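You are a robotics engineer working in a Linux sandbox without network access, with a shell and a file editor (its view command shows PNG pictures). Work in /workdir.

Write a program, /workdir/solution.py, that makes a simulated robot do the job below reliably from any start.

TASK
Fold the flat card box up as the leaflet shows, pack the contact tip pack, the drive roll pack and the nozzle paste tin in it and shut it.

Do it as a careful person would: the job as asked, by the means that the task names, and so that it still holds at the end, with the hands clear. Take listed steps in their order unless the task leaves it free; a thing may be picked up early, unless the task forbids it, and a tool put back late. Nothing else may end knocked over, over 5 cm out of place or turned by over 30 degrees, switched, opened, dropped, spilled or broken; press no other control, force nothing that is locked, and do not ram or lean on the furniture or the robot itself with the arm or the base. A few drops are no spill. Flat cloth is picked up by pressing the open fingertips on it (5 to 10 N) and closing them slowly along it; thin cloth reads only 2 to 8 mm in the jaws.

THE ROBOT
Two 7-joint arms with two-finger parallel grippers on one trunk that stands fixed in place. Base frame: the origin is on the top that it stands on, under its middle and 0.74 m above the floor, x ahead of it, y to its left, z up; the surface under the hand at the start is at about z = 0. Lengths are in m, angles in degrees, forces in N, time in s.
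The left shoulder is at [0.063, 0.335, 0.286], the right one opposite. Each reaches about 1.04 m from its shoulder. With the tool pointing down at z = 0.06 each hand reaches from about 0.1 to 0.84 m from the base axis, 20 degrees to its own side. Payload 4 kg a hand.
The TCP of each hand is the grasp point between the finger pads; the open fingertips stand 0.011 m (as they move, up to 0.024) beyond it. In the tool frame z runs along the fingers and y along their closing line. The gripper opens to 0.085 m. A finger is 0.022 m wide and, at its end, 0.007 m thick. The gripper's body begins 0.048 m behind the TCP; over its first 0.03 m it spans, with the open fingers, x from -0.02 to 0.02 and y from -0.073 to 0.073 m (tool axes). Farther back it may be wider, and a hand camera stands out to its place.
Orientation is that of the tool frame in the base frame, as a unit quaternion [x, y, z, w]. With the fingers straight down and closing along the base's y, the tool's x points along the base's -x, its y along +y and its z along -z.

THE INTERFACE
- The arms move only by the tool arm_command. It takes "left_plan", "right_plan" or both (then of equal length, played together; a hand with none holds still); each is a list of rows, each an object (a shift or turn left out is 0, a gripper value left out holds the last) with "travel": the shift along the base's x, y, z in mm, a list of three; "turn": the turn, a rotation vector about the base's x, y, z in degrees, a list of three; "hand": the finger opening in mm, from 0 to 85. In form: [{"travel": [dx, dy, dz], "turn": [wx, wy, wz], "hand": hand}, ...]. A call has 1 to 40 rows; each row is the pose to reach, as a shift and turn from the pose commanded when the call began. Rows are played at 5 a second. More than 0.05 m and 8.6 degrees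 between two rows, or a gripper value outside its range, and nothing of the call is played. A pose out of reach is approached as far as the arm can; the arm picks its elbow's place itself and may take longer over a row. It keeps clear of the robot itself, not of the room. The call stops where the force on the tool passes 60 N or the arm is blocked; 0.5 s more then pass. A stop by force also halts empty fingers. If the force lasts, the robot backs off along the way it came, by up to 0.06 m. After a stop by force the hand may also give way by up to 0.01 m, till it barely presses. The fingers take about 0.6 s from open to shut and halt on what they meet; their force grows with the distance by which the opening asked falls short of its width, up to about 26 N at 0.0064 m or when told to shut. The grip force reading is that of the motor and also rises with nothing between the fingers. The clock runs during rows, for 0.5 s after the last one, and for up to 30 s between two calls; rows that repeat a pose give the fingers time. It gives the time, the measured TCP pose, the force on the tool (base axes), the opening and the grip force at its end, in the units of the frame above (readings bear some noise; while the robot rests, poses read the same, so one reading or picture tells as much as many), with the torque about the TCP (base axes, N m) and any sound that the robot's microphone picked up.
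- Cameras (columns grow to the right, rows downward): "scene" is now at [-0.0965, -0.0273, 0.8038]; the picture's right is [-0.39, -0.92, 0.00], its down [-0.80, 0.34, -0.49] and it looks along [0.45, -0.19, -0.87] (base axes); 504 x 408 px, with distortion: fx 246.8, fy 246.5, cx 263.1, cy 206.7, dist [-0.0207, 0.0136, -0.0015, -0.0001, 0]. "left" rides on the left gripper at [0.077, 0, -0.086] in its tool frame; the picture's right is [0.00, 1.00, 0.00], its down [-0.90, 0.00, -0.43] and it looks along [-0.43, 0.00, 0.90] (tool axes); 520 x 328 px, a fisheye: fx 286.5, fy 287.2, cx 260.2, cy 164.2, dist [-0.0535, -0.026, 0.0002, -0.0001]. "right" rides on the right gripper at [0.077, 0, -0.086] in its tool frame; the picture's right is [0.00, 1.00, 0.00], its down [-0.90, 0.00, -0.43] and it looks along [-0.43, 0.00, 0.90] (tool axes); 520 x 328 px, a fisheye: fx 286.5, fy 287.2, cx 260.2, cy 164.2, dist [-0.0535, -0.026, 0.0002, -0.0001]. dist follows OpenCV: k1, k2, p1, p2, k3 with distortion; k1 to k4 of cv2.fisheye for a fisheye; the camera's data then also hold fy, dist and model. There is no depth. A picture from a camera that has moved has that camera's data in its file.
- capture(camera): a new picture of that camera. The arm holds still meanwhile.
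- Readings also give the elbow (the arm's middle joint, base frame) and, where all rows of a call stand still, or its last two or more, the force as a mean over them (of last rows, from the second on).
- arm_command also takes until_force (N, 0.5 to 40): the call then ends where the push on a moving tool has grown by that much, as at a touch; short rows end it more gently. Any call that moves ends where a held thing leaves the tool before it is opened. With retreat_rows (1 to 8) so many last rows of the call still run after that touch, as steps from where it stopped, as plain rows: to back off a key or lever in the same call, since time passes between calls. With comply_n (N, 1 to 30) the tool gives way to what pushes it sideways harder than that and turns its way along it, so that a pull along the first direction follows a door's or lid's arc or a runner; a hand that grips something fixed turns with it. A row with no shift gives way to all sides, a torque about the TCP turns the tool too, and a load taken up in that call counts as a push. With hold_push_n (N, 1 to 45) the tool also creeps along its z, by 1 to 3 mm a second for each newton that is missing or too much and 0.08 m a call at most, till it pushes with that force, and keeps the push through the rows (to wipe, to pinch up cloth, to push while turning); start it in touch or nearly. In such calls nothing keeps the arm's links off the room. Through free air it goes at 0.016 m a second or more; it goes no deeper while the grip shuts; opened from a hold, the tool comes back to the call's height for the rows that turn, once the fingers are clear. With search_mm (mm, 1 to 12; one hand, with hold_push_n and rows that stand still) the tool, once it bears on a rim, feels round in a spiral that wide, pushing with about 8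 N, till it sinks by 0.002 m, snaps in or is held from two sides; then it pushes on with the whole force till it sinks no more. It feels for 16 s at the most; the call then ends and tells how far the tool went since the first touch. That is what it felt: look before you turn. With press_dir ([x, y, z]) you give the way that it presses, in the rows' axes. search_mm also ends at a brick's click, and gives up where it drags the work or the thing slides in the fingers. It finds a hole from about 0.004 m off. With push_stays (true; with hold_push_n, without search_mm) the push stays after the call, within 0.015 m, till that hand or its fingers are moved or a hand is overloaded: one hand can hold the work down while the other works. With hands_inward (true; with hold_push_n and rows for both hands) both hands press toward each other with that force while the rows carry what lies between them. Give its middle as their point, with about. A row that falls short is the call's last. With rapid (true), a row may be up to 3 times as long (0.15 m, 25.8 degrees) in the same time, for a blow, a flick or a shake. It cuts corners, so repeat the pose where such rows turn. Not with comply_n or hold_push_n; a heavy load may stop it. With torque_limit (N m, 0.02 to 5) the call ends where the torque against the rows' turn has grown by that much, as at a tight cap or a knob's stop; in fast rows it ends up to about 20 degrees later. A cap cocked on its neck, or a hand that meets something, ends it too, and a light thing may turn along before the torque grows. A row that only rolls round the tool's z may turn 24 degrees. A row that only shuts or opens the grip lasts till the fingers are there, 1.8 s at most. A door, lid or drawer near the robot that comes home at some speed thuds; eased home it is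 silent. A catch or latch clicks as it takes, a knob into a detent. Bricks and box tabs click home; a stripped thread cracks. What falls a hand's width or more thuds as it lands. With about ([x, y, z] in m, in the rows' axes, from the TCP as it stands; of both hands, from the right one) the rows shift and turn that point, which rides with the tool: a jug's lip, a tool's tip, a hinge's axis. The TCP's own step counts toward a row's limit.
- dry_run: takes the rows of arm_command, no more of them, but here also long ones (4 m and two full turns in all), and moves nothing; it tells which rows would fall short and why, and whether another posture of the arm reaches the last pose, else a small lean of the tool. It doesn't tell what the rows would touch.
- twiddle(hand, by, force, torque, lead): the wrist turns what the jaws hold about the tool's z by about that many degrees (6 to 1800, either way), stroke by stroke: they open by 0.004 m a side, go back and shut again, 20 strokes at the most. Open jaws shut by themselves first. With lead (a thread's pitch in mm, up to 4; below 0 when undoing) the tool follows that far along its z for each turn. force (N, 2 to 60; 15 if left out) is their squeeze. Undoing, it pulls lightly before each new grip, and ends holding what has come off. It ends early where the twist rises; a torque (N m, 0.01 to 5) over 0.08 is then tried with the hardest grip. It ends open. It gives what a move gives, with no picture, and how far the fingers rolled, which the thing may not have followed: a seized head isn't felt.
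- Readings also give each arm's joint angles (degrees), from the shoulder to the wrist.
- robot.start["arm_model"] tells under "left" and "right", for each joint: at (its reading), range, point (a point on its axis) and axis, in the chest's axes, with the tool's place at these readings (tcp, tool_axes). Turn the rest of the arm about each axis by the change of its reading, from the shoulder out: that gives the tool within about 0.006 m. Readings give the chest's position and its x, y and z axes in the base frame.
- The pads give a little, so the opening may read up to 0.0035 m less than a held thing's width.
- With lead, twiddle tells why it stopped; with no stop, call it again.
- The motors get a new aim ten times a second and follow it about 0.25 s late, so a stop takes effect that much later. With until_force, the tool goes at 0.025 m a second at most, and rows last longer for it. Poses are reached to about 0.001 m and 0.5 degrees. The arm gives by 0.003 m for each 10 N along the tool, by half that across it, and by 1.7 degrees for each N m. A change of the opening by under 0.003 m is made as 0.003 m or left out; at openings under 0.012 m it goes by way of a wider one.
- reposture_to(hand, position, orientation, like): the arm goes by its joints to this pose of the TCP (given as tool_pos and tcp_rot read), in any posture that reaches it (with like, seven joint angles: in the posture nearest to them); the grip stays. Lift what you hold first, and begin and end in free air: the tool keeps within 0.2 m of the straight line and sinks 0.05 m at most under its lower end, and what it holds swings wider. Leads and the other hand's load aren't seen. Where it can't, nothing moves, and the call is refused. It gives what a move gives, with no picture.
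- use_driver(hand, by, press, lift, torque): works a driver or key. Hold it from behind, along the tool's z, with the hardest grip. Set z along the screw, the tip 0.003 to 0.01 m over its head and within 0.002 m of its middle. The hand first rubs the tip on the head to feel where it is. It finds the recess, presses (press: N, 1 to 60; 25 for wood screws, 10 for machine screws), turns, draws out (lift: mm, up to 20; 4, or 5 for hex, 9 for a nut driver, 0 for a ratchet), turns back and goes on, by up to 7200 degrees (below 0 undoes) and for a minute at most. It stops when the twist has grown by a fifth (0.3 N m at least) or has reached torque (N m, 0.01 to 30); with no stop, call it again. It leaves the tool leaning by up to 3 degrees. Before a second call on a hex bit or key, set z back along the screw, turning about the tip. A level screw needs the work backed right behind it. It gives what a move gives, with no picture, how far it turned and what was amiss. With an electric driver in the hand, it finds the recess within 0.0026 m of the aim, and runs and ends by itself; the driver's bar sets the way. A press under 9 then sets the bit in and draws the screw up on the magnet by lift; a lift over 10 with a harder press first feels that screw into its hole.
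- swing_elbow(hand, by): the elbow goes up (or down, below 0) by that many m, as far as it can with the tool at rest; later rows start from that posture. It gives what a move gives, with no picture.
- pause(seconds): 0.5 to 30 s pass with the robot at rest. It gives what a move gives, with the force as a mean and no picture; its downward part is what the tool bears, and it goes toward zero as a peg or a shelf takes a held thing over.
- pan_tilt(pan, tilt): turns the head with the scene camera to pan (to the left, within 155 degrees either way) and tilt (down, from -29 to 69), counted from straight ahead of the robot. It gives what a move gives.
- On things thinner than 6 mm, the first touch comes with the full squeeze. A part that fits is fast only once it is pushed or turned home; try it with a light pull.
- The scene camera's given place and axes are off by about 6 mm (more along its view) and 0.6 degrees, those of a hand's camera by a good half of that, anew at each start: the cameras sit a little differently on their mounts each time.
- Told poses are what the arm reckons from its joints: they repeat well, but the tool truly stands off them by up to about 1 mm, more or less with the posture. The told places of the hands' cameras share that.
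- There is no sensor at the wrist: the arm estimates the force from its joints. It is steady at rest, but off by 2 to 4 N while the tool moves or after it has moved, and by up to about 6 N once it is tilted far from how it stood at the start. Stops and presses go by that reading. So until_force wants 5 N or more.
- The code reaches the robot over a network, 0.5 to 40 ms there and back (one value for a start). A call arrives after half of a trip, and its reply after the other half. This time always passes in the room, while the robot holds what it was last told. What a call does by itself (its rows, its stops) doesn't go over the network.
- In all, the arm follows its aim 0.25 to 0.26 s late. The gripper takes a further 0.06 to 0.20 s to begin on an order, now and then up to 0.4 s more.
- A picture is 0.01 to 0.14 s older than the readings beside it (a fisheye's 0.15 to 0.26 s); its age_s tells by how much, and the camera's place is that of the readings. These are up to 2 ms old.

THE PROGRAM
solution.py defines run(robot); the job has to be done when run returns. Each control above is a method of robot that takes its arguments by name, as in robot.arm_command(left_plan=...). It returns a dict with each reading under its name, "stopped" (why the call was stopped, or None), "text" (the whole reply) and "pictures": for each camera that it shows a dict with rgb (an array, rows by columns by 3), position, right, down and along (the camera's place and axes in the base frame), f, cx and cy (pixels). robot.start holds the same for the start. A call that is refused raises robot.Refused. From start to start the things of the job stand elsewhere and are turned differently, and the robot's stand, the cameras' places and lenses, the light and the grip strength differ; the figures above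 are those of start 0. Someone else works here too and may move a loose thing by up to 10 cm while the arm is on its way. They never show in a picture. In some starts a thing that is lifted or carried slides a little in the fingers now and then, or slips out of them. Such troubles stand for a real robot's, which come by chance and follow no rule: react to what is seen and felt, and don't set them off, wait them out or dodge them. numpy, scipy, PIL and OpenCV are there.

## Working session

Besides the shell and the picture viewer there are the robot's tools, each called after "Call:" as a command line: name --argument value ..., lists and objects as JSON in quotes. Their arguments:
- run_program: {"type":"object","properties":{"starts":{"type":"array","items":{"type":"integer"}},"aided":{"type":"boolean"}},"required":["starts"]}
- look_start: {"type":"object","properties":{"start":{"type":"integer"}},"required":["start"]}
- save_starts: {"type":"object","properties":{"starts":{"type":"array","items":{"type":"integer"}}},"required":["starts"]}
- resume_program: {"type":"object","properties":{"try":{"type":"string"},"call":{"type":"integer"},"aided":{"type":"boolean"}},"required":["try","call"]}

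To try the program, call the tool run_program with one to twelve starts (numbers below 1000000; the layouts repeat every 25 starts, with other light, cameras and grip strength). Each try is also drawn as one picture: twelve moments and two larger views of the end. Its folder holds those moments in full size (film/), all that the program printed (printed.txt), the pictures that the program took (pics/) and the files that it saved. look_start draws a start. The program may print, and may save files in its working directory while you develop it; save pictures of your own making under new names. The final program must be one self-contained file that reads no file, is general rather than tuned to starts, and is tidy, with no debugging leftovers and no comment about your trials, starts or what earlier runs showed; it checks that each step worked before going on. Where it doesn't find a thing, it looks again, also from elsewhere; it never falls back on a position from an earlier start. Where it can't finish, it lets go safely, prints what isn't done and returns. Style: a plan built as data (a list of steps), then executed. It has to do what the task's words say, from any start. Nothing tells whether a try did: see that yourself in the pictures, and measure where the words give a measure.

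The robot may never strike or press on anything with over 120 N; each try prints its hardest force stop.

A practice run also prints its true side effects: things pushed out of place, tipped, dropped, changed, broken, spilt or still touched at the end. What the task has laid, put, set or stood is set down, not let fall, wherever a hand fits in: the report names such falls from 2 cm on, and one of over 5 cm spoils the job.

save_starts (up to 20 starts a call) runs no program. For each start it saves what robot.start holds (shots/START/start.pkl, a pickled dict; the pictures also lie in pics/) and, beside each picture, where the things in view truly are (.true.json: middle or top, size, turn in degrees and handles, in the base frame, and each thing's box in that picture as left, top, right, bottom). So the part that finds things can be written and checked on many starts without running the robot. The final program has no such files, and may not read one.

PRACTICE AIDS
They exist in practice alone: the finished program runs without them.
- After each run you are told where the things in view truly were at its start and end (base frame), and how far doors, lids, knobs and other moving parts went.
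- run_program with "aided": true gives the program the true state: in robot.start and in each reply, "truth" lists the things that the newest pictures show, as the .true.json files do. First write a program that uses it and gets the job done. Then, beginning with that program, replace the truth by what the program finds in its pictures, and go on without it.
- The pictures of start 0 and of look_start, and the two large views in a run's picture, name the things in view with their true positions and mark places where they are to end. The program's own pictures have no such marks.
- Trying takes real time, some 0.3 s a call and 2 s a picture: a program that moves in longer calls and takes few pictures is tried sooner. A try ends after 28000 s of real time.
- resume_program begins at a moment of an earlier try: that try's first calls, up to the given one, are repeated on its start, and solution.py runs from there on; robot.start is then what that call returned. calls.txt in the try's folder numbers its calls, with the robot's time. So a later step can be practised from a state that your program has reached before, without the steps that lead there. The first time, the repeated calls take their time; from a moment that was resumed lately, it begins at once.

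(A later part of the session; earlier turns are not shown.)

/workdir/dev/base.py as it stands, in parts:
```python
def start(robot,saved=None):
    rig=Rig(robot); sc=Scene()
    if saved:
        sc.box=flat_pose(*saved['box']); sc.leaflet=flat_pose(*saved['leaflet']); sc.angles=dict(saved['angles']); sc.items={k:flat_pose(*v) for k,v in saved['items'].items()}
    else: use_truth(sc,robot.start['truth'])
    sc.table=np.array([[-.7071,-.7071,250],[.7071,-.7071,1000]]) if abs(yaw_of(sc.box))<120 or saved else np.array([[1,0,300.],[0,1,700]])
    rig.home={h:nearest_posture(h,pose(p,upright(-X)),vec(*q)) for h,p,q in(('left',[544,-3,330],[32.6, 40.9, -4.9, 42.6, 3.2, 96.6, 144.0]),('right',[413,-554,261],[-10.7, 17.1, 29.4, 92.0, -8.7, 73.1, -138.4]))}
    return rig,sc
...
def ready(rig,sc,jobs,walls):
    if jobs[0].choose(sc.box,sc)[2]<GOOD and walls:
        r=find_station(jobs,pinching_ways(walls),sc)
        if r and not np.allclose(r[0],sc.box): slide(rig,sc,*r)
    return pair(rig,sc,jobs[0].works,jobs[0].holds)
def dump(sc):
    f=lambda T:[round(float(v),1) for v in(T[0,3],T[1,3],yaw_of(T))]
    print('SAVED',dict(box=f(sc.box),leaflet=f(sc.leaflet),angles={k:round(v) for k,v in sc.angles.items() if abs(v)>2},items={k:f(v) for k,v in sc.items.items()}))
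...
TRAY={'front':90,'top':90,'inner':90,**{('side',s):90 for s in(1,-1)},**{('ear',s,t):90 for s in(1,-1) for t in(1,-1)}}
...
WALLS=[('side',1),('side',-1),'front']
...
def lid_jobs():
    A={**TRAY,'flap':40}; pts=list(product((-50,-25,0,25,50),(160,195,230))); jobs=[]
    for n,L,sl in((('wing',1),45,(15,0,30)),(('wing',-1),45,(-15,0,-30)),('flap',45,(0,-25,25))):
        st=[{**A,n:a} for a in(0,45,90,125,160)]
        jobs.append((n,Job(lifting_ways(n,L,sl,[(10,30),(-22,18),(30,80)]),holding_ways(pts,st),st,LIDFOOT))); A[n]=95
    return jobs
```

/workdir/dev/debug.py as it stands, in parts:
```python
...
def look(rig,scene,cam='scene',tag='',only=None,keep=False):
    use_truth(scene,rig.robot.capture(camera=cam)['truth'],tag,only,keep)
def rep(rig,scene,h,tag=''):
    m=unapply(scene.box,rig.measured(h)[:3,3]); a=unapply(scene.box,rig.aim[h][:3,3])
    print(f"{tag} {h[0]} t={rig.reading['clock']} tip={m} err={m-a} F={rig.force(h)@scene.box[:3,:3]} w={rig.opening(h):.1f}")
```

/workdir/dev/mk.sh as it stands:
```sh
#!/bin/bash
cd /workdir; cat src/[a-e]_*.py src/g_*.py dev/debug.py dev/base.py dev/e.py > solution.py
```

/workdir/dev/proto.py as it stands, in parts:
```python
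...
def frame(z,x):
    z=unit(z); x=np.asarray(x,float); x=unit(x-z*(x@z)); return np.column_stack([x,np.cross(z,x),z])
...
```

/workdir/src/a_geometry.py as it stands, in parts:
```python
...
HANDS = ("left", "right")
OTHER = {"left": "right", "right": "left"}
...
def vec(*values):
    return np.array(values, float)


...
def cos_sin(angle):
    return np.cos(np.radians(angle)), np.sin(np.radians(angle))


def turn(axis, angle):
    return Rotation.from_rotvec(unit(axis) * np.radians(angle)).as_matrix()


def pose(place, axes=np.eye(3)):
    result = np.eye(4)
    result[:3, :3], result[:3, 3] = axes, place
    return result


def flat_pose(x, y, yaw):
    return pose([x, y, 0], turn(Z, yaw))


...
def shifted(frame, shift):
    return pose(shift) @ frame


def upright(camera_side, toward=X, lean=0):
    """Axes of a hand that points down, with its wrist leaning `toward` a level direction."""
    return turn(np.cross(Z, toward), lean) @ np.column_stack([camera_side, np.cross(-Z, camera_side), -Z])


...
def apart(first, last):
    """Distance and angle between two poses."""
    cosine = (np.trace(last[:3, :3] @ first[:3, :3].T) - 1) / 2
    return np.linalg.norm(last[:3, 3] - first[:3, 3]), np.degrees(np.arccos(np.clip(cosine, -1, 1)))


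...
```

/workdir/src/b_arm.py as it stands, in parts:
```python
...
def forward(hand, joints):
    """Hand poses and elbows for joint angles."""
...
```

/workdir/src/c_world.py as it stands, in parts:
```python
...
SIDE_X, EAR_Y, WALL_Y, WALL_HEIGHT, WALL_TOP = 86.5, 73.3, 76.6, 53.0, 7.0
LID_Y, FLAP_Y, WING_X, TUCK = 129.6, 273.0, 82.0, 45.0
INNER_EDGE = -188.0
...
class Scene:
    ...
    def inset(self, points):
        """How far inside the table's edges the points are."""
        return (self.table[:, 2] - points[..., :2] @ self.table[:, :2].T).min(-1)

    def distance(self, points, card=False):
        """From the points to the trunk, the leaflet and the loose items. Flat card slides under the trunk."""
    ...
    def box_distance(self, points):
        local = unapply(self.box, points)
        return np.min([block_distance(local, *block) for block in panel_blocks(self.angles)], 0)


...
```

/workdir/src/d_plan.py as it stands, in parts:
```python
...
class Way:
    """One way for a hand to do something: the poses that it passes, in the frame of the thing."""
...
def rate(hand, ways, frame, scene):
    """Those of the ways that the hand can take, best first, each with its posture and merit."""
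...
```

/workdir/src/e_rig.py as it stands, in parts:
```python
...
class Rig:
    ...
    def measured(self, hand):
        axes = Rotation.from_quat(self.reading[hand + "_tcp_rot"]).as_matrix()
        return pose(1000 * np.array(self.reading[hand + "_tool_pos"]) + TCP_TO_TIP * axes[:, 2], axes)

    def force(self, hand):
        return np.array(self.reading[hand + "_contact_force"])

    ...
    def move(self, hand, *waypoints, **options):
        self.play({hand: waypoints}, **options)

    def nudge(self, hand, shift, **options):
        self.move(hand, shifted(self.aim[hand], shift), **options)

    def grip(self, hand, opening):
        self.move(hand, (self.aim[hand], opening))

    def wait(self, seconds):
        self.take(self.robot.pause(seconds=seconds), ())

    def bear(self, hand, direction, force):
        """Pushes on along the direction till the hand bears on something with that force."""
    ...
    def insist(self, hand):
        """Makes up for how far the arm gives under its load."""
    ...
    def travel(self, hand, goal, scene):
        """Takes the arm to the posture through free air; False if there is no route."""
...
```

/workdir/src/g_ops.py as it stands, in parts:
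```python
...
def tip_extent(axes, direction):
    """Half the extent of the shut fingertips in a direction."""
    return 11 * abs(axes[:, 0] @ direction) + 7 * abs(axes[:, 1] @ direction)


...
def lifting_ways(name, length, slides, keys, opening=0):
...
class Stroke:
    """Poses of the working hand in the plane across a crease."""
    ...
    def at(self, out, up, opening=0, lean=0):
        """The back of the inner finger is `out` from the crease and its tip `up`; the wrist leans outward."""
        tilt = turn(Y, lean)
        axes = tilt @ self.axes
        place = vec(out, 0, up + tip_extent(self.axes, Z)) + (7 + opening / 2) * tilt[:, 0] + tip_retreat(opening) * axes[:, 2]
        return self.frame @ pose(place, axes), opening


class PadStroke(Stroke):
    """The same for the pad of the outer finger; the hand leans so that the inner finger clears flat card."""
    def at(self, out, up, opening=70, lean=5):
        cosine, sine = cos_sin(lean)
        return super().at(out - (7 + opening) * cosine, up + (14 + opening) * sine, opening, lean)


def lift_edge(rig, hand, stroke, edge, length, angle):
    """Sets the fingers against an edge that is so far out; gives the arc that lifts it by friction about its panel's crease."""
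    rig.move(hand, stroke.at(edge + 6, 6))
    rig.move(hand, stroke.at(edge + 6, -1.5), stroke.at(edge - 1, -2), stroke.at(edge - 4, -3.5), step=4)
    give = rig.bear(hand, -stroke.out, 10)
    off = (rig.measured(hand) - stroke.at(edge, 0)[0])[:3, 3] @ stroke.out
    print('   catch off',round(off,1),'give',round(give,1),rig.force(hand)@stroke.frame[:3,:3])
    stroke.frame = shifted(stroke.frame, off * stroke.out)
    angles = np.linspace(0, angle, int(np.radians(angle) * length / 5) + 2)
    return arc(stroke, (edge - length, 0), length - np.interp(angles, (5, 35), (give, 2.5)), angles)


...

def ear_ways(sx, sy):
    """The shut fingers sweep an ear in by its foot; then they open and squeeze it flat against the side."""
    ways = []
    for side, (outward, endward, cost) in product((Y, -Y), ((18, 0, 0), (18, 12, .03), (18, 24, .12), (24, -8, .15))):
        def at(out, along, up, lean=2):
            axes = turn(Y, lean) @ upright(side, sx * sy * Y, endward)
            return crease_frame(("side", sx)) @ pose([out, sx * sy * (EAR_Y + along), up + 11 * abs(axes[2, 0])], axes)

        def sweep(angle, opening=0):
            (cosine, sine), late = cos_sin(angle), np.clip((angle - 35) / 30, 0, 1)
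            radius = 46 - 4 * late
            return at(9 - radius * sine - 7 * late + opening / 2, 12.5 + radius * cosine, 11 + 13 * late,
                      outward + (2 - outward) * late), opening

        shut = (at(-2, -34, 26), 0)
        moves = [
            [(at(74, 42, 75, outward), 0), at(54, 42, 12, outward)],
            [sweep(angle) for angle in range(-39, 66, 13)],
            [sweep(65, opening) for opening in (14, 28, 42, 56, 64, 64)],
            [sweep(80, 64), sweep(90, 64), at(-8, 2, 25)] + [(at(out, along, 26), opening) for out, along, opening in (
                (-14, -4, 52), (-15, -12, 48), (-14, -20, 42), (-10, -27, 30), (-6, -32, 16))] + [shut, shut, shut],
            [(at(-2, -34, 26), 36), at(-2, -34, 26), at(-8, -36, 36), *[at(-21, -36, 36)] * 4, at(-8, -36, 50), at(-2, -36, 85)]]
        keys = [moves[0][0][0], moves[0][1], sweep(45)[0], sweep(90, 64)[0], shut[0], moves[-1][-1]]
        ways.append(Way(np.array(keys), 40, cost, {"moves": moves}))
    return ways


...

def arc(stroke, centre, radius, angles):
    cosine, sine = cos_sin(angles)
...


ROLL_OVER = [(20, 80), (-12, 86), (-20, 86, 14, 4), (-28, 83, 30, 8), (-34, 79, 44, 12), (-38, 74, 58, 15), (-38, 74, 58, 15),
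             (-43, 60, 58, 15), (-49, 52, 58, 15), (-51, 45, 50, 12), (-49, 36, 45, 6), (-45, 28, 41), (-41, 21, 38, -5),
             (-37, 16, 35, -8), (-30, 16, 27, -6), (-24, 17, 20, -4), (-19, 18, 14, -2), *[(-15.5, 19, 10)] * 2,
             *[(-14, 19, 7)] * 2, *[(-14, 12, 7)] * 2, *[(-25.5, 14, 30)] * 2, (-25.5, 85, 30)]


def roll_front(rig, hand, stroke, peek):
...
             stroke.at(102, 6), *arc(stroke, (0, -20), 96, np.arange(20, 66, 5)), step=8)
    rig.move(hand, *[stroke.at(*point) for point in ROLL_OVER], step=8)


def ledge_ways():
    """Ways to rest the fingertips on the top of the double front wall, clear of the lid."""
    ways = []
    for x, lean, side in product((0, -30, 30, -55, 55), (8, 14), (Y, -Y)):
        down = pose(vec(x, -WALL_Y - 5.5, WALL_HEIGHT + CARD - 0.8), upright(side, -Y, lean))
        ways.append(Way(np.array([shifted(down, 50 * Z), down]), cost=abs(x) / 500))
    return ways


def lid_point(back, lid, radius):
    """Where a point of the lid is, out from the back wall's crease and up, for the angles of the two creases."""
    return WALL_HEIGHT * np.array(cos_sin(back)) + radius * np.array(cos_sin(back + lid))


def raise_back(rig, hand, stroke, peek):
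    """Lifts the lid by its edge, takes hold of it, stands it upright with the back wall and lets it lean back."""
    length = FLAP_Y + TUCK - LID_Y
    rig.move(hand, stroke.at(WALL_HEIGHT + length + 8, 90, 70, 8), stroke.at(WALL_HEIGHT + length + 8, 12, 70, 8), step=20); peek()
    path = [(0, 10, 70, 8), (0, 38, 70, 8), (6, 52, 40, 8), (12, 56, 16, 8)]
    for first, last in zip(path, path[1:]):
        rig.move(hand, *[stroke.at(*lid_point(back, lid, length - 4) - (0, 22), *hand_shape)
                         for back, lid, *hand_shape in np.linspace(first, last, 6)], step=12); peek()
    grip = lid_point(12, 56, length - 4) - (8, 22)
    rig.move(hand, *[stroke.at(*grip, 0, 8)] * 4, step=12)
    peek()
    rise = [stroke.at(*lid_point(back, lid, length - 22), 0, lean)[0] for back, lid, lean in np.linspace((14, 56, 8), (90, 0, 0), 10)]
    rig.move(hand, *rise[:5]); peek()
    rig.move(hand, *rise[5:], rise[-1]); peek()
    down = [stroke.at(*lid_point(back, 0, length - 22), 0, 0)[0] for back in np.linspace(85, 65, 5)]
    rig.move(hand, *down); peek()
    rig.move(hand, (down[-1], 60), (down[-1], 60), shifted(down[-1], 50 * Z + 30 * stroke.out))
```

Call:
resume_program --try "runs/046_start12" --call 217 --aided true

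```text
start 12: the program ran to its end; ended at 395 s after 21 calls; force stops 0; side effects: spares box is still touched; picture: runs/047_start12/film.png
truly, at the start (base frame, m): flat card box middle [0.281, -0.35, 0.002], turned 39.0 degrees; contact tip pack middle [0.43, -0.714, 0.009], turned -146.0 degrees; flat card box inside top [0.28, -0.348, 0.003], turned 39.0 degrees; drive roll pack middle [0.392, -0.583, 0.009], turned -179.0 degrees; nozzle paste tin middle [0.612, -0.626, 0.01], turned -98.0 degrees; leaflet middle [0.491, -0.063, 0.133], turned -47.0 degrees; flat card box inner wall middle [0.383, -0.476, 0.002], turned to -0.0 degrees (shut 90.0, open 0.0); flat card box wall top middle [0.365, -0.453, 0.002], turned to -0.0 degrees (shut 90.0, open 0.0); flat card box front wall middle [0.346, -0.43, 0.002], turned to -0.0 degrees (shut 90.0, open 0.0); flat card box right front ear middle [0.434, -0.358, 0.002], turned to -0.0 degrees (shut 90.0, open 0.0); flat card box left front ear middle [0.258, -0.5, 0.002], turned to -0.0 degrees (shut 90.0, open 0.0); flat card box right side middle [0.369, -0.278, 0.002], turned to -0.0 degrees (shut 90.0, open 0.0); flat card box left side middle [0.193, -0.421, 0.002], turned to -0.0 degrees (shut 90.0, open 0.0); flat card box right back ear middle [0.305, -0.199, 0.002], turned to 0.0 degrees (shut 90.0, open 0.0)
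truly, at the end (base frame, m): flat card box middle [0.433, -0.355, 0.002], turned 78.0 degrees; contact tip pack middle [0.43, -0.714, 0.009], turned -146.0 degrees; flat card box inside top [0.432, -0.355, 0.003], turned 78.0 degrees; drive roll pack middle [0.392, -0.583, 0.009], turned -179.0 degrees; nozzle paste tin middle [0.612, -0.626, 0.01], turned -98.0 degrees; flat card box inner wall middle [0.502, -0.369, 0.03], turned to 98.7 degrees (shut 90.0, open 0.0); flat card box front wall middle [0.509, -0.371, 0.028], turned to 89.6 degrees (shut 90.0, open 0.0); flat card box wall top middle [0.505, -0.37, 0.055], turned to 80.4 degrees (shut 90.0, open 0.0); flat card box left side middle [0.416, -0.44, 0.028], turned to 90.2 degrees (shut 90.0, open 0.0); flat card box left back ear middle [0.351, -0.397, 0.028], turned to 92.1 degrees (shut 90.0, open 0.0); flat card box right side middle [0.451, -0.271, 0.028], turned to 90.2 degrees (shut 90.0, open 0.0); flat card box right back ear middle [0.375, -0.285, 0.028], turned to 93.3 degrees (shut 90.0, open 0.0); flat card box lid flap middle [0.211, -0.309, 0.153], turned to 5.5 degrees (shut 90.0, open 0.0); flat card box back wall middle [0.335, -0.335, 0.013], turned to 25.2 degrees (shut 90.0, open 0.0); flat card box lid middle [0.267, -0.321, 0.079], turned to 25.4 degrees (shut 90.0, open 0.0); flat card box right lid wing middle [0.285, -0.22, 0.082], turned to 0.0 degrees (shut 90.0, open 0.0)
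truly, parts that move: flat card box inner wall turns from 90 (shut) to 0 (open) degrees: -0 at the start, -0 to 98.8 on the way, 98.7 at the end; flat card box wall top turns from 90 (shut) to 0 (open) degrees: -0 at the start, -0 to 80.4 on the way, 80.4 at the end; flat card box front wall turns from 90 (shut) to 0 (open) degrees: -0 at the start, -0 to 89.6 on the way, 89.6 at the end; flat card box right front ear turns from 90 (shut) to 0 (open) degrees: -0 at the start, -0 to -0 on the way, -0 at the end; flat card box left front ear turns from 90 (shut) to 0 (open) degrees: -0 at the start, -0 to 89.6 on the way, 89.6 at the end; flat card box right side turns from 90 (shut) to 0 (open) degrees: -0 at the start, -0 to 90.2 on the way, 90.2 at the end; flat card box left side turns from 90 (shut) to 0 (open) degrees: -0 at the start, -0 to 90.2 on the way, 90.2 at the end; flat card box right back ear turns from 90 (shut) to 0 (open) degrees: 0 at the start, 0 to 93.3 on the way, 93.3 at the end
  look  Lbear=92 Lside=90 Rbear=93 Rside=90 front=90 inner=99 lid=18 top=80
 l t=378.4 tip=[ 22.3 290.4  15.1] err=[ 0.5  0.  -0.3] F=[-0.6 -0.7 -0.2] w=70.3
  look  lid=9
 l t=381.4 tip=[ 22.1 239.5  95. ] err=[0.2 0.2 0.1] F=[ 0.6  0.5 -1.1] w=70.8
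  look  lid=38
 l t=383.7 tip=[ 24.6 207.7 146.8] err=[ 0.2  0.6 -0. ] F=[ 2.  -0.8 -3.4] w=39.9
  look  back=7 lid=50
 l t=385.5 tip=[ 25.5 189.9 166.5] err=[ 0.4  0.3 -0.3] F=[ 1.3  0.4 -2.9] w=16.0
  look  back=10 lid=58
 l t=386.9 tip=[ 25.3 189.3 165.4] err=[ 0.3 -0.2 -0. ] F=[ 0.6 -0.1 -2.5] w=2.7
  look  back=8 flap=14 lid=59
 l t=388.5 tip=[ 25.5 144.1 205.5] err=[ 0.5 -0.1 -2. ] F=[-1.5 -0.4 -7.2] w=2.7
  look  back=47 flap=7 lid=32
 l t=390.3 tip=[ 25.9  77.1 222.2] err=[ 0.9  0.5 -1.6] F=[ 1.8 -0.1 -6.2] w=2.7
  look  MOVED [0. 0.] 0 tilt 1 back=71 flap=-6 lid=24
 l t=391.9 tip=[ 24.7 166.5 203.3] err=[-0.3 -2.8 -0. ] F=[-0.7 -5.3 -9.1] w=3.2
  look  MOVED [0. 0.] 0 tilt 1 back=48 flap=20 lid=19
 l t=395.1 tip=[ 24.8 199.4 253. ] err=[-0.2  0.1 -0.3] F=[ 0.2 -0.1 -1.2] w=60.5
  look  back=25 flap=6 lid=25
  look  Lbear=92 Lside=90 Rbear=93 Rside=90 back=25 flap=6 front=90 inner=99 lid=25 top=80
SAVED {'box': [433.0, -355.0, 78.0], 'leaflet': [491.0, -63.0, -47.0], 'angles': {'front': 90, 'top': 80, 'inner': 99, ('side', 1): 90, ('side', -1): 90, ('ear', 1, 1): 93, ('ear', 1, -1): 90, ('ear', -1, 1): 92, ('ear', -1, -1): 90, 'back': 25, 'flap': 6, 'lid': 25}, 'items': {'contact tip pack': [430.0, -714.0, -146.0], 'drive roll pack': [392.0, -583.0, -179.0], 'nozzle paste tin': [612.0, -626.0, -98.0]}}
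```

```bash
cd /workdir; grep -n "" runs/047_start12/calls.txt | tail -12; cat > dev/e.py <<'E'
def run(robot):
    rig,sc=start(robot,S); sc.box=flat_pose(434,-355,78); sc.angles=dict(TRAY); h='left'
    c=[PadStroke(w,sc.box) for w in lifting_ways('back',200,(-25,),[])]
    st=min(c,key=lambda s:apart(s.at(255,80,0,0)[0],rig.aim[h])[1])
    def peek(c=h): rep(rig,sc,h); look(rig,sc,c,keep=True,only=['back','lid','flap'])
    def P(b,l,dr=0,dz=0): return st.at(*lid_point(b,l,143.4+dr)+(0,22+dz),0,0)[0]
    rig.move(h,P(85,14),P(90,22,1),P(90,22,1),step=15); peek()
    rig.move(h,*[P(b,l,-1) for b,l in np.linspace((80,22),(30,15),7)]); peek()
    rig.move(h,*[P(b,l,0,5) for b,l in np.linspace((25,12),(0,0),6)],step=15); peek(); peek('right')
    rig.nudge('right',40*Z,step=8); rig.wait(.5); peek(); rep(rig,sc,'right')
    rig.nudge('right',60*Z,step=8); rig.wait(.5); peek(); peek('scene')
E
dev/mk.sh
```

```text
227:227 386.9 s arm_command
228:228 386.9 s capture
229:229 388.5 s arm_command
230:230 388.6 s capture
231:231 390.3 s arm_command
232:232 390.3 s capture
233:233 391.9 s arm_command
234:234 391.9 s capture
235:235 394.1 s arm_command
236:236 395.1 s pause
237:237 395.2 s capture
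238:238 395.2 s capture
```

Call:
resume_program --try "runs/047_start12" --call 232 --aided true

```text
start 12: the program ran to its end; ended at 404 s after 14 calls; force stops 0; side effects: spares box flap is still touched; picture: runs/048_start12/film.png
truly, at the start (base frame, m): flat card box middle [0.281, -0.35, 0.002], turned 39.0 degrees; contact tip pack middle [0.43, -0.714, 0.009], turned -146.0 degrees; flat card box inside top [0.28, -0.348, 0.003], turned 39.0 degrees; drive roll pack middle [0.392, -0.583, 0.009], turned -179.0 degrees; nozzle paste tin middle [0.612, -0.626, 0.01], turned -98.0 degrees; leaflet middle [0.491, -0.063, 0.133], turned -47.0 degrees; flat card box inner wall middle [0.383, -0.476, 0.002], turned to -0.0 degrees (shut 90.0, open 0.0); flat card box wall top middle [0.365, -0.453, 0.002], turned to -0.0 degrees (shut 90.0, open 0.0); flat card box front wall middle [0.346, -0.43, 0.002], turned to -0.0 degrees (shut 90.0, open 0.0); flat card box right front ear middle [0.434, -0.358, 0.002], turned to -0.0 degrees (shut 90.0, open 0.0); flat card box left front ear middle [0.258, -0.5, 0.002], turned to -0.0 degrees (shut 90.0, open 0.0); flat card box right side middle [0.369, -0.278, 0.002], turned to -0.0 degrees (shut 90.0, open 0.0); flat card box left side middle [0.193, -0.421, 0.002], turned to -0.0 degrees (shut 90.0, open 0.0); flat card box right back ear middle [0.305, -0.199, 0.002], turned to 0.0 degrees (shut 90.0, open 0.0)
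truly, at the end (base frame, m): flat card box middle [0.434, -0.356, 0.004], turned 78.0 degrees; contact tip pack middle [0.43, -0.714, 0.009], turned -146.0 degrees; flat card box inside top [0.432, -0.355, 0.006], turned 78.0 degrees; drive roll pack middle [0.392, -0.583, 0.009], turned -179.0 degrees; nozzle paste tin middle [0.612, -0.626, 0.01], turned -98.0 degrees; flat card box lid flap middle [0.167, -0.3, 0.031], turned to 86.6 degrees (shut 90.0, open 0.0); flat card box wall top middle [0.504, -0.37, 0.061], turned to 80.4 degrees (shut 90.0, open 0.0); flat card box lid middle [0.237, -0.314, 0.005], turned to 3.0 degrees (shut 90.0, open 0.0); flat card box inner wall middle [0.501, -0.37, 0.035], turned to 98.7 degrees (shut 90.0, open 0.0); flat card box front wall middle [0.508, -0.371, 0.034], turned to 89.6 degrees (shut 90.0, open 0.0); flat card box right lid wing middle [0.255, -0.214, 0.005], turned to 0.0 degrees (shut 90.0, open 0.0); flat card box left side middle [0.416, -0.44, 0.031], turned to 90.2 degrees (shut 90.0, open 0.0); flat card box left back ear middle [0.351, -0.397, 0.028], turned to 92.0 degrees (shut 90.0, open 0.0); flat card box right side middle [0.451, -0.271, 0.031], turned to 90.2 degrees (shut 90.0, open 0.0); flat card box right back ear middle [0.375, -0.285, 0.028], turned to 93.3 degrees (shut 90.0, open 0.0); flat card box left lid wing middle [0.213, -0.414, 0.005], turned to 0.1 degrees (shut 90.0, open 0.0)
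truly, parts that move: flat card box inner wall turns from 90 (shut) to 0 (open) degrees: -0 at the start, -0 to 98.7 on the way, 98.7 at the end; flat card box wall top turns from 90 (shut) to 0 (open) degrees: -0 at the start, -0 to 80.4 on the way, 80.4 at the end; flat card box front wall turns from 90 (shut) to 0 (open) degrees: -0 at the start, -0 to 89.6 on the way, 89.6 at the end; flat card box right front ear turns from 90 (shut) to 0 (open) degrees: -0 at the start, -0 to -0 on the way, -0 at the end; flat card box left front ear turns from 90 (shut) to 0 (open) degrees: -0 at the start, -0 to -0 on the way, -0 at the end; flat card box right side turns from 90 (shut) to 0 (open) degrees: -0 at the start, -0 to 90.2 on the way, 90.2 at the end; flat card box left side turns from 90 (shut) to 0 (open) degrees: -0 at the start, -0 to 90.2 on the way, 90.2 at the end; flat card box right back ear turns from 90 (shut) to 0 (open) degrees: 0 at the start, 0 to 93.3 on the way, 93.3 at the end
 l t=392.1 tip=[ 25.9  23.8 213.6] err=[0.9 1.3 0.3] F=[ 3.2  2.2 -7.2] w=3.2
  look  back=90 flap=-20 lid=20
 l t=395.5 tip=[ 24.6 221.  157.4] err=[-0.4 -2.2  3.8] F=[ 1.  -5.1 -3.4] w=3.2
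  look  back=28 flap=41 lid=20
 l t=398.5 tip=[ 24.2 273.4  34.4] err=[-0.8  0.4  2.9] F=[-1.4 -0.3 -0.3] w=2.7
  look  flap=87 lid=3
 l t=398.5 tip=[ 24.2 273.4  34.4] err=[-0.8  0.4  2.9] F=[-1.4 -0.3 -0.3] w=2.7
  look  flap=87 lid=3
 l t=401.1 tip=[ 24.6 272.7  34.2] err=[-0.4 -0.3  2.8] F=[ 0.  -1.6 -0.5] w=2.7
  look  MOVED [-1.  -0.2] 0 tilt 2 back=2 flap=87 lid=3
 r t=401.1 tip=[-25.3 -19.8  32.7] err=[ -0.3   4.9 -12.4] F=[0.7 0.1 0. ] w=0.0
 l t=404.4 tip=[ 24.6 272.6  34.2] err=[-0.4 -0.4  2.8] F=[ 0.  -1.5 -0.6] w=2.7
  look  MOVED [-1.  -0.2] 0 tilt 2 flap=87 lid=3
 l t=404.4 tip=[ 24.6 272.6  34.2] err=[-0.4 -0.4  2.8] F=[ 0.  -1.5 -0.6] w=2.7
  look  MOVED [-1.  -0.2] 0 tilt 2 flap=87 lid=3
```

```bash
cd /workdir
python3 - <<'E'
s=open('src/g_ops.py').read()
a=s.index('def lift_edge'); b=s.index('def ear_ways')
s=s[:a]+'''def arc(stroke, centre, radius, angles):
    cosine, sine = cos_sin(angles)
    return [stroke.at(out, up) for out, up in zip(centre[0] + radius * cosine, centre[1] + radius * sine)]


def tip_up(rig, hand, stroke, edge, length, angle):
    """Lifts a flat panel by friction on its edge, so that it stays raised far enough for a finger to get under it."""
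    rig.move(hand, stroke.at(edge + 6, 6))
    rig.move(hand, stroke.at(edge + 6, -1.5), stroke.at(edge - 1, -2), stroke.at(edge - 4, -3.5), step=4)
    give = rig.bear(hand, -stroke.out, 10)
    off = (rig.measured(hand) - stroke.at(edge, 0)[0])[:3, 3] @ stroke.out
    print('   catch off',round(off,1),'give',round(give,1),rig.force(hand)@stroke.frame[:3,:3])
    stroke.frame = shifted(stroke.frame, off * stroke.out)
    angles, crease = np.linspace(0, angle, int(np.radians(angle) * length / 5) + 2), (edge - length, 0)
    rig.move(hand, *arc(stroke, crease, length - np.interp(angles, (5, 35), (give, 4)), angles),
             *arc(stroke, crease, length + vec(3, 8, 10), angle * vec(.9, .65, .4)), step=10)


def fold_over(rig, hand, stroke, length, angle, dwell):
    """Sweeps a panel that stands ajar far past upright and holds it there, so that it springs back to upright."""
    def on_face(a):
        cosine, sine = cos_sin(a)
        return stroke.at((length - 14) * cosine + 1.5 * sine, 1.5 + (length - 14) * sine - 1.5 * cosine)

    rig.move(hand, stroke.at(length + 9, 25), stroke.at(length + 7, 2.5), step=15)
    rig.move(hand, *arc(stroke, (0, -11), length - 1.5, np.arange(18, 86, 8)), *map(on_face, np.linspace(92, angle, 8)), step=8)
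    rig.insist(hand)
    rig.wait(dwell)
    print('   overfold',rig.force(hand),(rig.measured(hand)-on_face(angle)[0])[:3,3]@stroke.frame[:3,:3])
    rig.move(hand, *map(on_face, np.linspace(angle, 80, 5)[1:]), stroke.at(22, 32), stroke.at(22, 80))


'''+s[b:]
a=s.rindex('def arc('); b=s.index('ROLL_OVER =')
s=s[:a]+s[b:]
s=s.replace('''    rig.move(hand, *lift_edge(rig, hand, stroke, -INNER_EDGE - WALL_Y, 55, 75), stroke.at(116, 40), stroke.at(116, 6),
             stroke.at(102, 6),''','''    tip_up(rig, hand, stroke, -INNER_EDGE - WALL_Y, 55, 80)
    rig.move(hand, stroke.at(118, 6), stroke.at(102, 6),''')
i=s.index('def raise_back')
s=s[:i]+'''def raise_back(rig, hand, stroke, pad):
    """Lifts the lid by its edge, takes hold of it, stands the back wall upright by it and lays the lid down again."""
    def held(back, lid, longer=0, higher=0):
        return pad.at(*lid_point(back, lid, FLAP_Y - LID_Y + longer) + (0, 22 + higher), 0, 0)[0]

    length = FLAP_Y + TUCK - LID_Y
    edge = WALL_HEIGHT + length
    tip_up(rig, hand, stroke, edge, length, 48)
    pad.frame = stroke.frame
    rig.move(hand, stroke.at(edge + 12, 100), *[pad.at(edge + 9, 100, 70, 8)] * 2, pad.at(edge + 9, 12, 70, 8), step=20)
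    path = np.vstack([np.linspace(first, last, 6) for first, last in (
        ((0, 10, 70), (0, 38, 70)), ((1, 40, 65), (6, 52, 40)), ((7, 53, 36), (12, 56, 16)))])
    rig.move(hand, *[pad.at(*lid_point(back, lid, length - 4) - (0, 22), opening, 8) for back, lid, opening in path],
             *[pad.at(*lid_point(12, 56, length - 4) - (8, 22), 0, 8)] * 4, step=12)
    rig.move(hand, *[held(*angles) for angles in np.linspace((14, 56), (90, 22), 10)], held(90, 22, 1), held(90, 22, 1))
    rig.move(hand, *[held(*angles, -1) for angles in np.linspace((80, 22), (30, 15), 7)],
             *[held(*angles, 0, 5) for angles in np.linspace((25, 12), (0, 0), 5)])
    rig.move(hand, *[pad.at(edge - 4, 60, 70, 0)] * 3, pad.at(edge, 140, 70, 0))
'''
open('src/g_ops.py','w').write(s)
E
grep -n "" runs/048_start12/calls.txt | tail -9
cat > dev/e.py <<'E'
def run(robot):
    rig,sc=start(robot,S); sc.box=flat_pose(434,-355,78); sc.angles=dict(TRAY); h='left'
    c=[PadStroke(w,sc.box) for w in lifting_ways('back',200,(-25,),[])]
    pad=min(c,key=lambda s:apart(s.at(255,80,0,0)[0],rig.aim[h])[1]); edge=241.4
    rig.move(h, *[pad.at(edge - 4, 60, 70, 0)] * 3, pad.at(edge, 140, 70, 0)); rig.wait(.5); look(rig,sc,h,'released')
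    jobs=lid_jobs()
    for i,(n,job) in enumerate(jobs):
        w=ready(rig,sc,[j for _,j in jobs[i:]],WALLS); st=Stroke(w,sc.box); h=w.hand
        def peek(t): rig.wait(.5); look(rig,sc,h,t,keep=True,only=['back','lid','flap','wing'])
        peek('held'); rig.grip(h,0)
        if n!='flap': tip_up(rig,h,st,45,45,70); peek('tipped')
        fold_over(rig,h,st,45,160,5); peek('folded')
    for x in HANDS: lift(rig,x)
    rig.nudge(OTHER[h],80*Z); rig.wait(1); look(rig,sc,'scene'); look(rig,sc,h); dump(sc)
E
dev/mk.sh
```

```text
238:238 398.5 s capture
239:239 398.6 s capture
240:240 400.1 s arm_command
241:241 401.1 s pause
242:242 401.2 s capture
243:243 403.3 s arm_command
244:244 404.4 s pause
245:245 404.4 s capture
246:246 404.5 s capture
```

Call:
resume_program --try "runs/048_start12" --call 246 --aided true

```text
start 12: the program ran to its end; ended at 543 s after 80 calls; force stops 0; side effects: none; picture: runs/049_start12/film.png
truly, at the start (base frame, m): flat card box middle [0.281, -0.35, 0.002], turned 39.0 degrees; contact tip pack middle [0.43, -0.714, 0.009], turned -146.0 degrees; flat card box inside top [0.28, -0.348, 0.003], turned 39.0 degrees; drive roll pack middle [0.392, -0.583, 0.009], turned -179.0 degrees; nozzle paste tin middle [0.612, -0.626, 0.01], turned -98.0 degrees; leaflet middle [0.491, -0.063, 0.133], turned -47.0 degrees; flat card box inner wall middle [0.383, -0.476, 0.002], turned to -0.0 degrees (shut 90.0, open 0.0); flat card box wall top middle [0.365, -0.453, 0.002], turned to -0.0 degrees (shut 90.0, open 0.0); flat card box front wall middle [0.346, -0.43, 0.002], turned to -0.0 degrees (shut 90.0, open 0.0); flat card box right front ear middle [0.434, -0.358, 0.002], turned to -0.0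 degrees (shut 90.0, open 0.0); flat card box left front ear middle [0.258, -0.5, 0.002], turned to -0.0 degrees (shut 90.0, open 0.0); flat card box right side middle [0.369, -0.278, 0.002], turned to -0.0 degrees (shut 90.0, open 0.0); flat card box left side middle [0.193, -0.421, 0.002], turned to -0.0 degrees (shut 90.0, open 0.0); flat card box right back ear middle [0.305, -0.199, 0.002], turned to 0.0 degrees (shut 90.0, open 0.0)
truly, at the end (base frame, m): flat card box middle [0.436, -0.357, 0.002], turned 79.0 degrees; contact tip pack middle [0.43, -0.714, 0.009], turned -146.0 degrees; flat card box inside top [0.435, -0.356, 0.003], turned 79.0 degrees; drive roll pack middle [0.392, -0.583, 0.009], turned -179.0 degrees; nozzle paste tin middle [0.612, -0.626, 0.01], turned -98.0 degrees; flat card box lid flap middle [0.183, -0.307, 0.072], turned to 91.9 degrees (shut 90.0, open 0.0); flat card box lid middle [0.243, -0.318, 0.03], turned to 9.7 degrees (shut 90.0, open 0.0); flat card box right lid wing middle [0.259, -0.218, 0.031], turned to 0.2 degrees (shut 90.0, open 0.0); flat card box left lid wing middle [0.23, -0.398, 0.05], turned to 93.1 degrees (shut 90.0, open 0.0); flat card box left back ear middle [0.354, -0.399, 0.028], turned to 91.9 degrees (shut 90.0, open 0.0); flat card box back wall middle [0.335, -0.337, 0.005], turned to 7.8 degrees (shut 90.0, open 0.0); flat card box right back ear middle [0.377, -0.287, 0.028], turned to 93.1 degrees (shut 90.0, open 0.0); flat card box left side middle [0.419, -0.442, 0.028], turned to 90.2 degrees (shut 90.0, open 0.0); flat card box right side middle [0.453, -0.272, 0.028], turned to 90.1 degrees (shut 90.0, open 0.0); flat card box wall top middle [0.508, -0.371, 0.055], turned to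 80.5 degrees (shut 90.0, open 0.0); flat card box inner wall middle [0.505, -0.37, 0.03], turned to 98.6 degrees (shut 90.0, open 0.0)
truly, parts that move: flat card box inner wall turns from 90 (shut) to 0 (open) degrees: -0 at the start, -0 to 98.7 on the way, 98.6 at the end; flat card box wall top turns from 90 (shut) to 0 (open) degrees: -0 at the start, -0 to 80.5 on the way, 80.5 at the end; flat card box front wall turns from 90 (shut) to 0 (open) degrees: -0 at the start, -0 to 89.6 on the way, 89.5 at the end; flat card box right front ear turns from 90 (shut) to 0 (open) degrees: -0 at the start, -0 to -0 on the way, -0 at the end; flat card box left front ear turns from 90 (shut) to 0 (open) degrees: -0 at the start, -0 to -0 on the way, -0 at the end; flat card box right side turns from 90 (shut) to 0 (open) degrees: -0 at the start, -0 to 90.2 on the way, 90.1 at the end; flat card box left side turns from 90 (shut) to 0 (open) degrees: -0 at the start, -0 to 90.2 on the way, 90.2 at the end; flat card box right back ear turns from 90 (shut) to 0 (open) degrees: 0 at the start, 0 to 93.3 on the way, 93.1 at the end
  look released Lbear=92 Lside=90 MOVED [-1.5 -2.4] 1 tilt 0 Rbear=93 Rside=90 back=4 flap=49 front=90 inner=99 lid=10 top=80
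pair 0.91 left [141. 200.   3.] [ 0.  0. -1.] hold [-50.  160.    7.8] [ 0.   0.4 -0.9]
  look held MOVED [0. 0.] 0 tilt 8 back=5 flap=49 lid=3
   catch off -0.4 give 3.6 [8.1 1.6 6.5]
  look tipped MOVED [0. 0.] 0 tilt 8 back=5 flap=49 lid=3
   overfold [ 0.9  0.6 -0.9] [-0.2 -0.1  0.7]
  look folded MOVED [0. 0.] 0 tilt 8 back=5 flap=49 lid=3
pair 0.75 right [-141.  200.    3.] [ 0.   0.4 -0.9] hold [ 25.  230.    5.3] [-0.1 -0.1 -1. ]
  look held MOVED [0. 0.] 0 tilt 10 back=7 flap=49 lid=4
   catch off -2.9 give 5.8 [14.5 -0.5  9.1]
  look tipped Lwing=29 MOVED [0. 0.] 0 tilt 10 back=7 flap=49 lid=4
   overfold [ 2.8 -2.2  2.9] [-0.3  0.2 -0. ]
  look folded Lwing=93 MOVED [ 0.2 -1. ] 0 tilt 10 back=7 flap=49 lid=4
pair 0.68 left [ 25. 332.   3.] [-0.4  0.  -0.9] hold [-25.  160.    5.3] [ 0.   0.2 -1. ]
  look held Lwing=93 MOVED [0. 0.] 0 tilt 9 back=6 flap=49 lid=2
   overfold [1.5 1.7 1.4] [-0.5  0.7 -0.3]
  look folded Lwing=93 MOVED [0. 0.] 0 tilt 9 back=6 flap=92 lid=2
  look  Lbear=92 Lside=90 Lwing=93 Rbear=93 Rside=90 back=8 flap=92 inner=99 lid=10 top=80
  look  Lbear=92 Lside=90 Lwing=93 Rbear=93 Rside=90 back=8 flap=92 inner=99 lid=10 top=80
SAVED {'box': [436.0, -357.0, 79.0], 'leaflet': [491.0, -63.0, -47.0], 'angles': {'front': 90, 'top': 80, 'inner': 99, ('side', 1): 90, ('side', -1): 90, ('ear', 1, 1): 93, ('ear', 1, -1): 90, ('ear', -1, 1): 92, ('ear', -1, -1): 90, 'flap': 92, 'lid': 10, 'back': 8, ('wing', -1): 93}, 'items': {'contact tip pack': [430.0, -714.0, -146.0], 'drive roll pack': [392.0, -583.0, -179.0], 'nozzle paste tin': [612.0, -626.0, -98.0]}}
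```

```bash
cd /workdir; python3 dev/fitk.py runs/04[3-9]_start12/contact.txt; python3 - <<'E'
import json,numpy as np
np.set_printoptions(precision=1,suppress=True,linewidth=170)
L=[json.loads(l) for l in open('runs/049_start12/contact.txt')]
last={}
for i,d in enumerate(L):
    a=np.array(d['aim'])[:3,3]; m=np.array(d['m'])[:3,3]
    if m[2]<9 and (d['h'] not in last or np.abs(a-last[d['h']]).max()>.01): print(i//2,d['h'][0],'aim',a,'m',m,'err',m-a,'F',np.array(d['F']),'T',np.array(d['T']))
    last[d['h']]=a
E
```

```text
30 K [1.00e+06 9.66e+02 5.11e+02 1.00e+06 1.00e+06 3.00e+02 1.00e+06] rms [0.83 0.99 3.6 ] raw [4.16 1.76 4.94]
two groups [1168.61929872  411.50288022] [1.08 0.89 3.56]
8 r aim [ 269.4 -375.6    3.8] m [ 269.1 -375.6    7.5] err [-0.3 -0.1  3.7] F [-0.2  1.9 11. ] T [-0.3  0.1  0.2]
9 r aim [ 269.4 -375.6   -0.6] m [ 269.1 -375.6    7.3] err [-0.3 -0.1  7.9] F [-0.7  2.  22.7] T [-0.3  0.1  0.2]
12 l aim [ 265.4 -180.4    6. ] m [ 265.2 -181.3    5.9] err [-0.2 -0.9 -0.1] F [-0.5  1.1 -2.2] T [-0.1 -0.1 -0. ]
13 l aim [ 263.5 -190.2   -3.5] m [ 265.  -186.9   -0.4] err [1.5 3.4 3.1] F [0.  8.3 6.5] T [ 0.  -0.1  0. ]
16 l aim [ 265.5 -179.8    2.5] m [ 265.3 -179.6    2.8] err [-0.2  0.2  0.3] F [-1.   0.  -1.9] T [ 0.1 -0.4 -0.1]
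25 l aim [ 214.  -287.6    1.3] m [ 214. -288.    5.] err [ 0.  -0.5  3.7] F [0.7 2.4 2.4] T [-0.   0.1  0.1]
26 l aim [ 214.  -287.6   -5.7] m [ 214.  -288.     4.6] err [-0.  -0.4 10.3] F [-0.4  8.  13.6] T [0.2 0.1 0.1]
27 l aim [ 214.  -287.6  -12.7] m [ 214.2 -287.9    4.3] err [ 0.2 -0.3 17. ] F [-1.5 13.1 24.7] T [0.4 0.2 0.1]
31 r aim [ 212.9 -445.4    1. ] m [ 212.8 -447.5    4.3] err [-0.1 -2.1  3.3] F [ 0.3 -3.2  9.3] T [-0.4  0.1  0.1]
32 r aim [ 213.8 -440.9    1. ] m [ 213.  -446.6    4.6] err [-0.7 -5.8  3.6] F [ -3.3 -14.1   9.1] T [-0.3  0.   0.1]
35 r aim [ 211.3 -453.4    7. ] m [ 210.5 -453.3    7.3] err [-0.8  0.1  0.3] F [0.8 1.3 0.1] T [-0.1  0.1  0.2]
51 r aim [ 272.2 -350.     1.3] m [ 271.9 -349.7    4.8] err [-0.3  0.3  3.5] F [ 0.4  0.5 11. ] T [-0.1  0.2  0.2]
52 r aim [ 272.2 -350.    -2.9] m [ 271.9 -349.7    4.6] err [-0.3  0.3  7.5] F [-0.2  0.7 20.4] T [-0.1  0.2  0.2]
53 r aim [ 272.2 -350.    -4.2] m [ 271.9 -349.8    4.5] err [-0.2  0.3  8.7] F [-0.7  0.7 26.8] T [-0.1  0.1  0.2]
56 l aim [ 113.9 -269.1    7. ] m [ 114.2 -269.3    7.3] err [ 0.4 -0.2  0.3] F [ 0.6 -0.6 -1. ] T [ 0.1  0.  -0. ]
```

```bash
cd /workdir; cat > dev/fitk.py <<'E'
import json,glob,sys,numpy as np,runpy
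from scipy.optimize import nnls
G={}; exec(''.join(open(f).read() for f in sorted(glob.glob('/workdir/src/[ab]_*.py'))),G); globals().update({k:v for k,v in G.items() if not k.startswith('__')})
np.set_printoptions(precision=2,suppress=True,linewidth=170)
def jac(h,q):
    P=forward(h,np.vstack([q,q+np.eye(7)*.01]))[0]; s=np.radians(.01)
    return np.array([np.r_[(p[:3,3]-P[0][:3,3])/1000,Rotation.from_matrix(p[:3,:3]@P[0][:3,:3].T).as_rotvec()]/s for p in P[1:]]).T
A=[];b=[];seen=set();FF=[]
for f in sys.argv[1:]:
  for l in open(f):
    d=json.loads(l); F=np.array(d['F']); aim=np.array(d['aim']); m=np.array(d['m']); e=m[:3,3]-aim[:3,3]
    key=(d['h'],tuple(aim[:3,3].round(1)))
    if np.linalg.norm(F)<6 or d['stop'] or key in seen or e@F/(F@F)<.2: continue
    seen.add(key); J=jac(d['h'],np.array(d['q'])); R=m[:3,:3]
    tau=J[:3].T@F; A.append(np.c_[J[:3]*tau*1000,R[:,:2]@(R[:,:2].T@F),R[:,2]*(R[:,2]@F)]); b.append(e); FF.append(F)
A=np.array(A);b=np.array(b);FF=np.array(FF)
for name,g in (('all',np.eye(9)),('joints',np.eye(9)[:,:7]),('groups',np.array([[1,1,1,1,0,0,0,0,0],[0,0,0,0,1,1,1,0,0]]).T),('groups+tool',np.array([[1,1,1,1,0,0,0,0,0],[0,0,0,0,1,1,1,0,0],[0]*7+[1,0],[0]*8+[1]]).T),('3g',np.array([[1,1,0,0,0,0,0,0,0],[0,0,1,1,0,0,0,0,0],[0,0,0,0,1,1,1,0,0]]).T),('tool',np.eye(9)[:,7:])):
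    y,_=nnls(A.reshape(-1,9)@g,b.ravel()); r=A@g@y-b; print(name,len(A),'1/K*1e3',y*1e3,'rms',r.std(0))
E
python3 dev/fitk.py runs/04[3-9]_start12/contact.txt
cat > dev/e.py <<'E'
def run(robot):
    rig,sc=start(robot); rng=np.random.default_rng(int(abs(sc.box[0,3])))
    for h in HANDS: rig.grip(h,0)
    n=0
    while n<9:
        p=vec(rng.uniform(100,800),rng.uniform(-700,300),0); axes=upright(turn(Z,rng.uniform(0,360))@X,turn(Z,rng.uniform(0,360))@X,rng.choice([0,0,12,25,35]))
        d=pose(p+tip_extent(axes,Z)*Z,axes)
        if sc.inset(p)<30 or sc.box_distance(p[None])[0]<50 or sc.distance(p[None])[0]<90 or (p[0]+p[1])*.7071>380: continue
        h=HANDS[n%2]; w=rate(h,[Way(np.array([shifted(d,90*Z),d]))],np.eye(4),sc)
        if not w or w[0].merit<.2 or not rig.travel(h,w[0].joints[0],sc): continue
        n+=1; rig.move(h,shifted(d,5*Z)); rig.nudge(h,-8*Z,step=5); rig.bear(h,-Z,22); a=rig.aim[h]
        for s in (X,-X,Y,-Y): rig.move(h,shifted(a,5*s),step=5)
        rig.move(h,a); rig.move(h,shifted(d,90*Z)); print(h,p,rig.reading['clock'])
E
dev/mk.sh
```

```text
all 22 1/K*1e3 [  0.     1.13   1.7    0.     0.     2.45   0.   151.63 286.68] rms [0.7  0.81 1.21]
joints 22 1/K*1e3 [0.   1.98 1.88 0.   1.78 4.18 0.  ] rms [1.05 1.03 1.63]
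groups 22 1/K*1e3 [1.24 1.39] rms [1.13 1.17 2.04]
groups+tool 22 1/K*1e3 [  0.82   0.   269.21 331.41] rms [0.71 0.75 1.3 ]
3g 22 1/K*1e3 [1.94 0.   3.96] rms [1.14 1.06 1.48]
tool 22 1/K*1e3 [577.66 436.5 ] rms [1.68 1.92 2.14]
```

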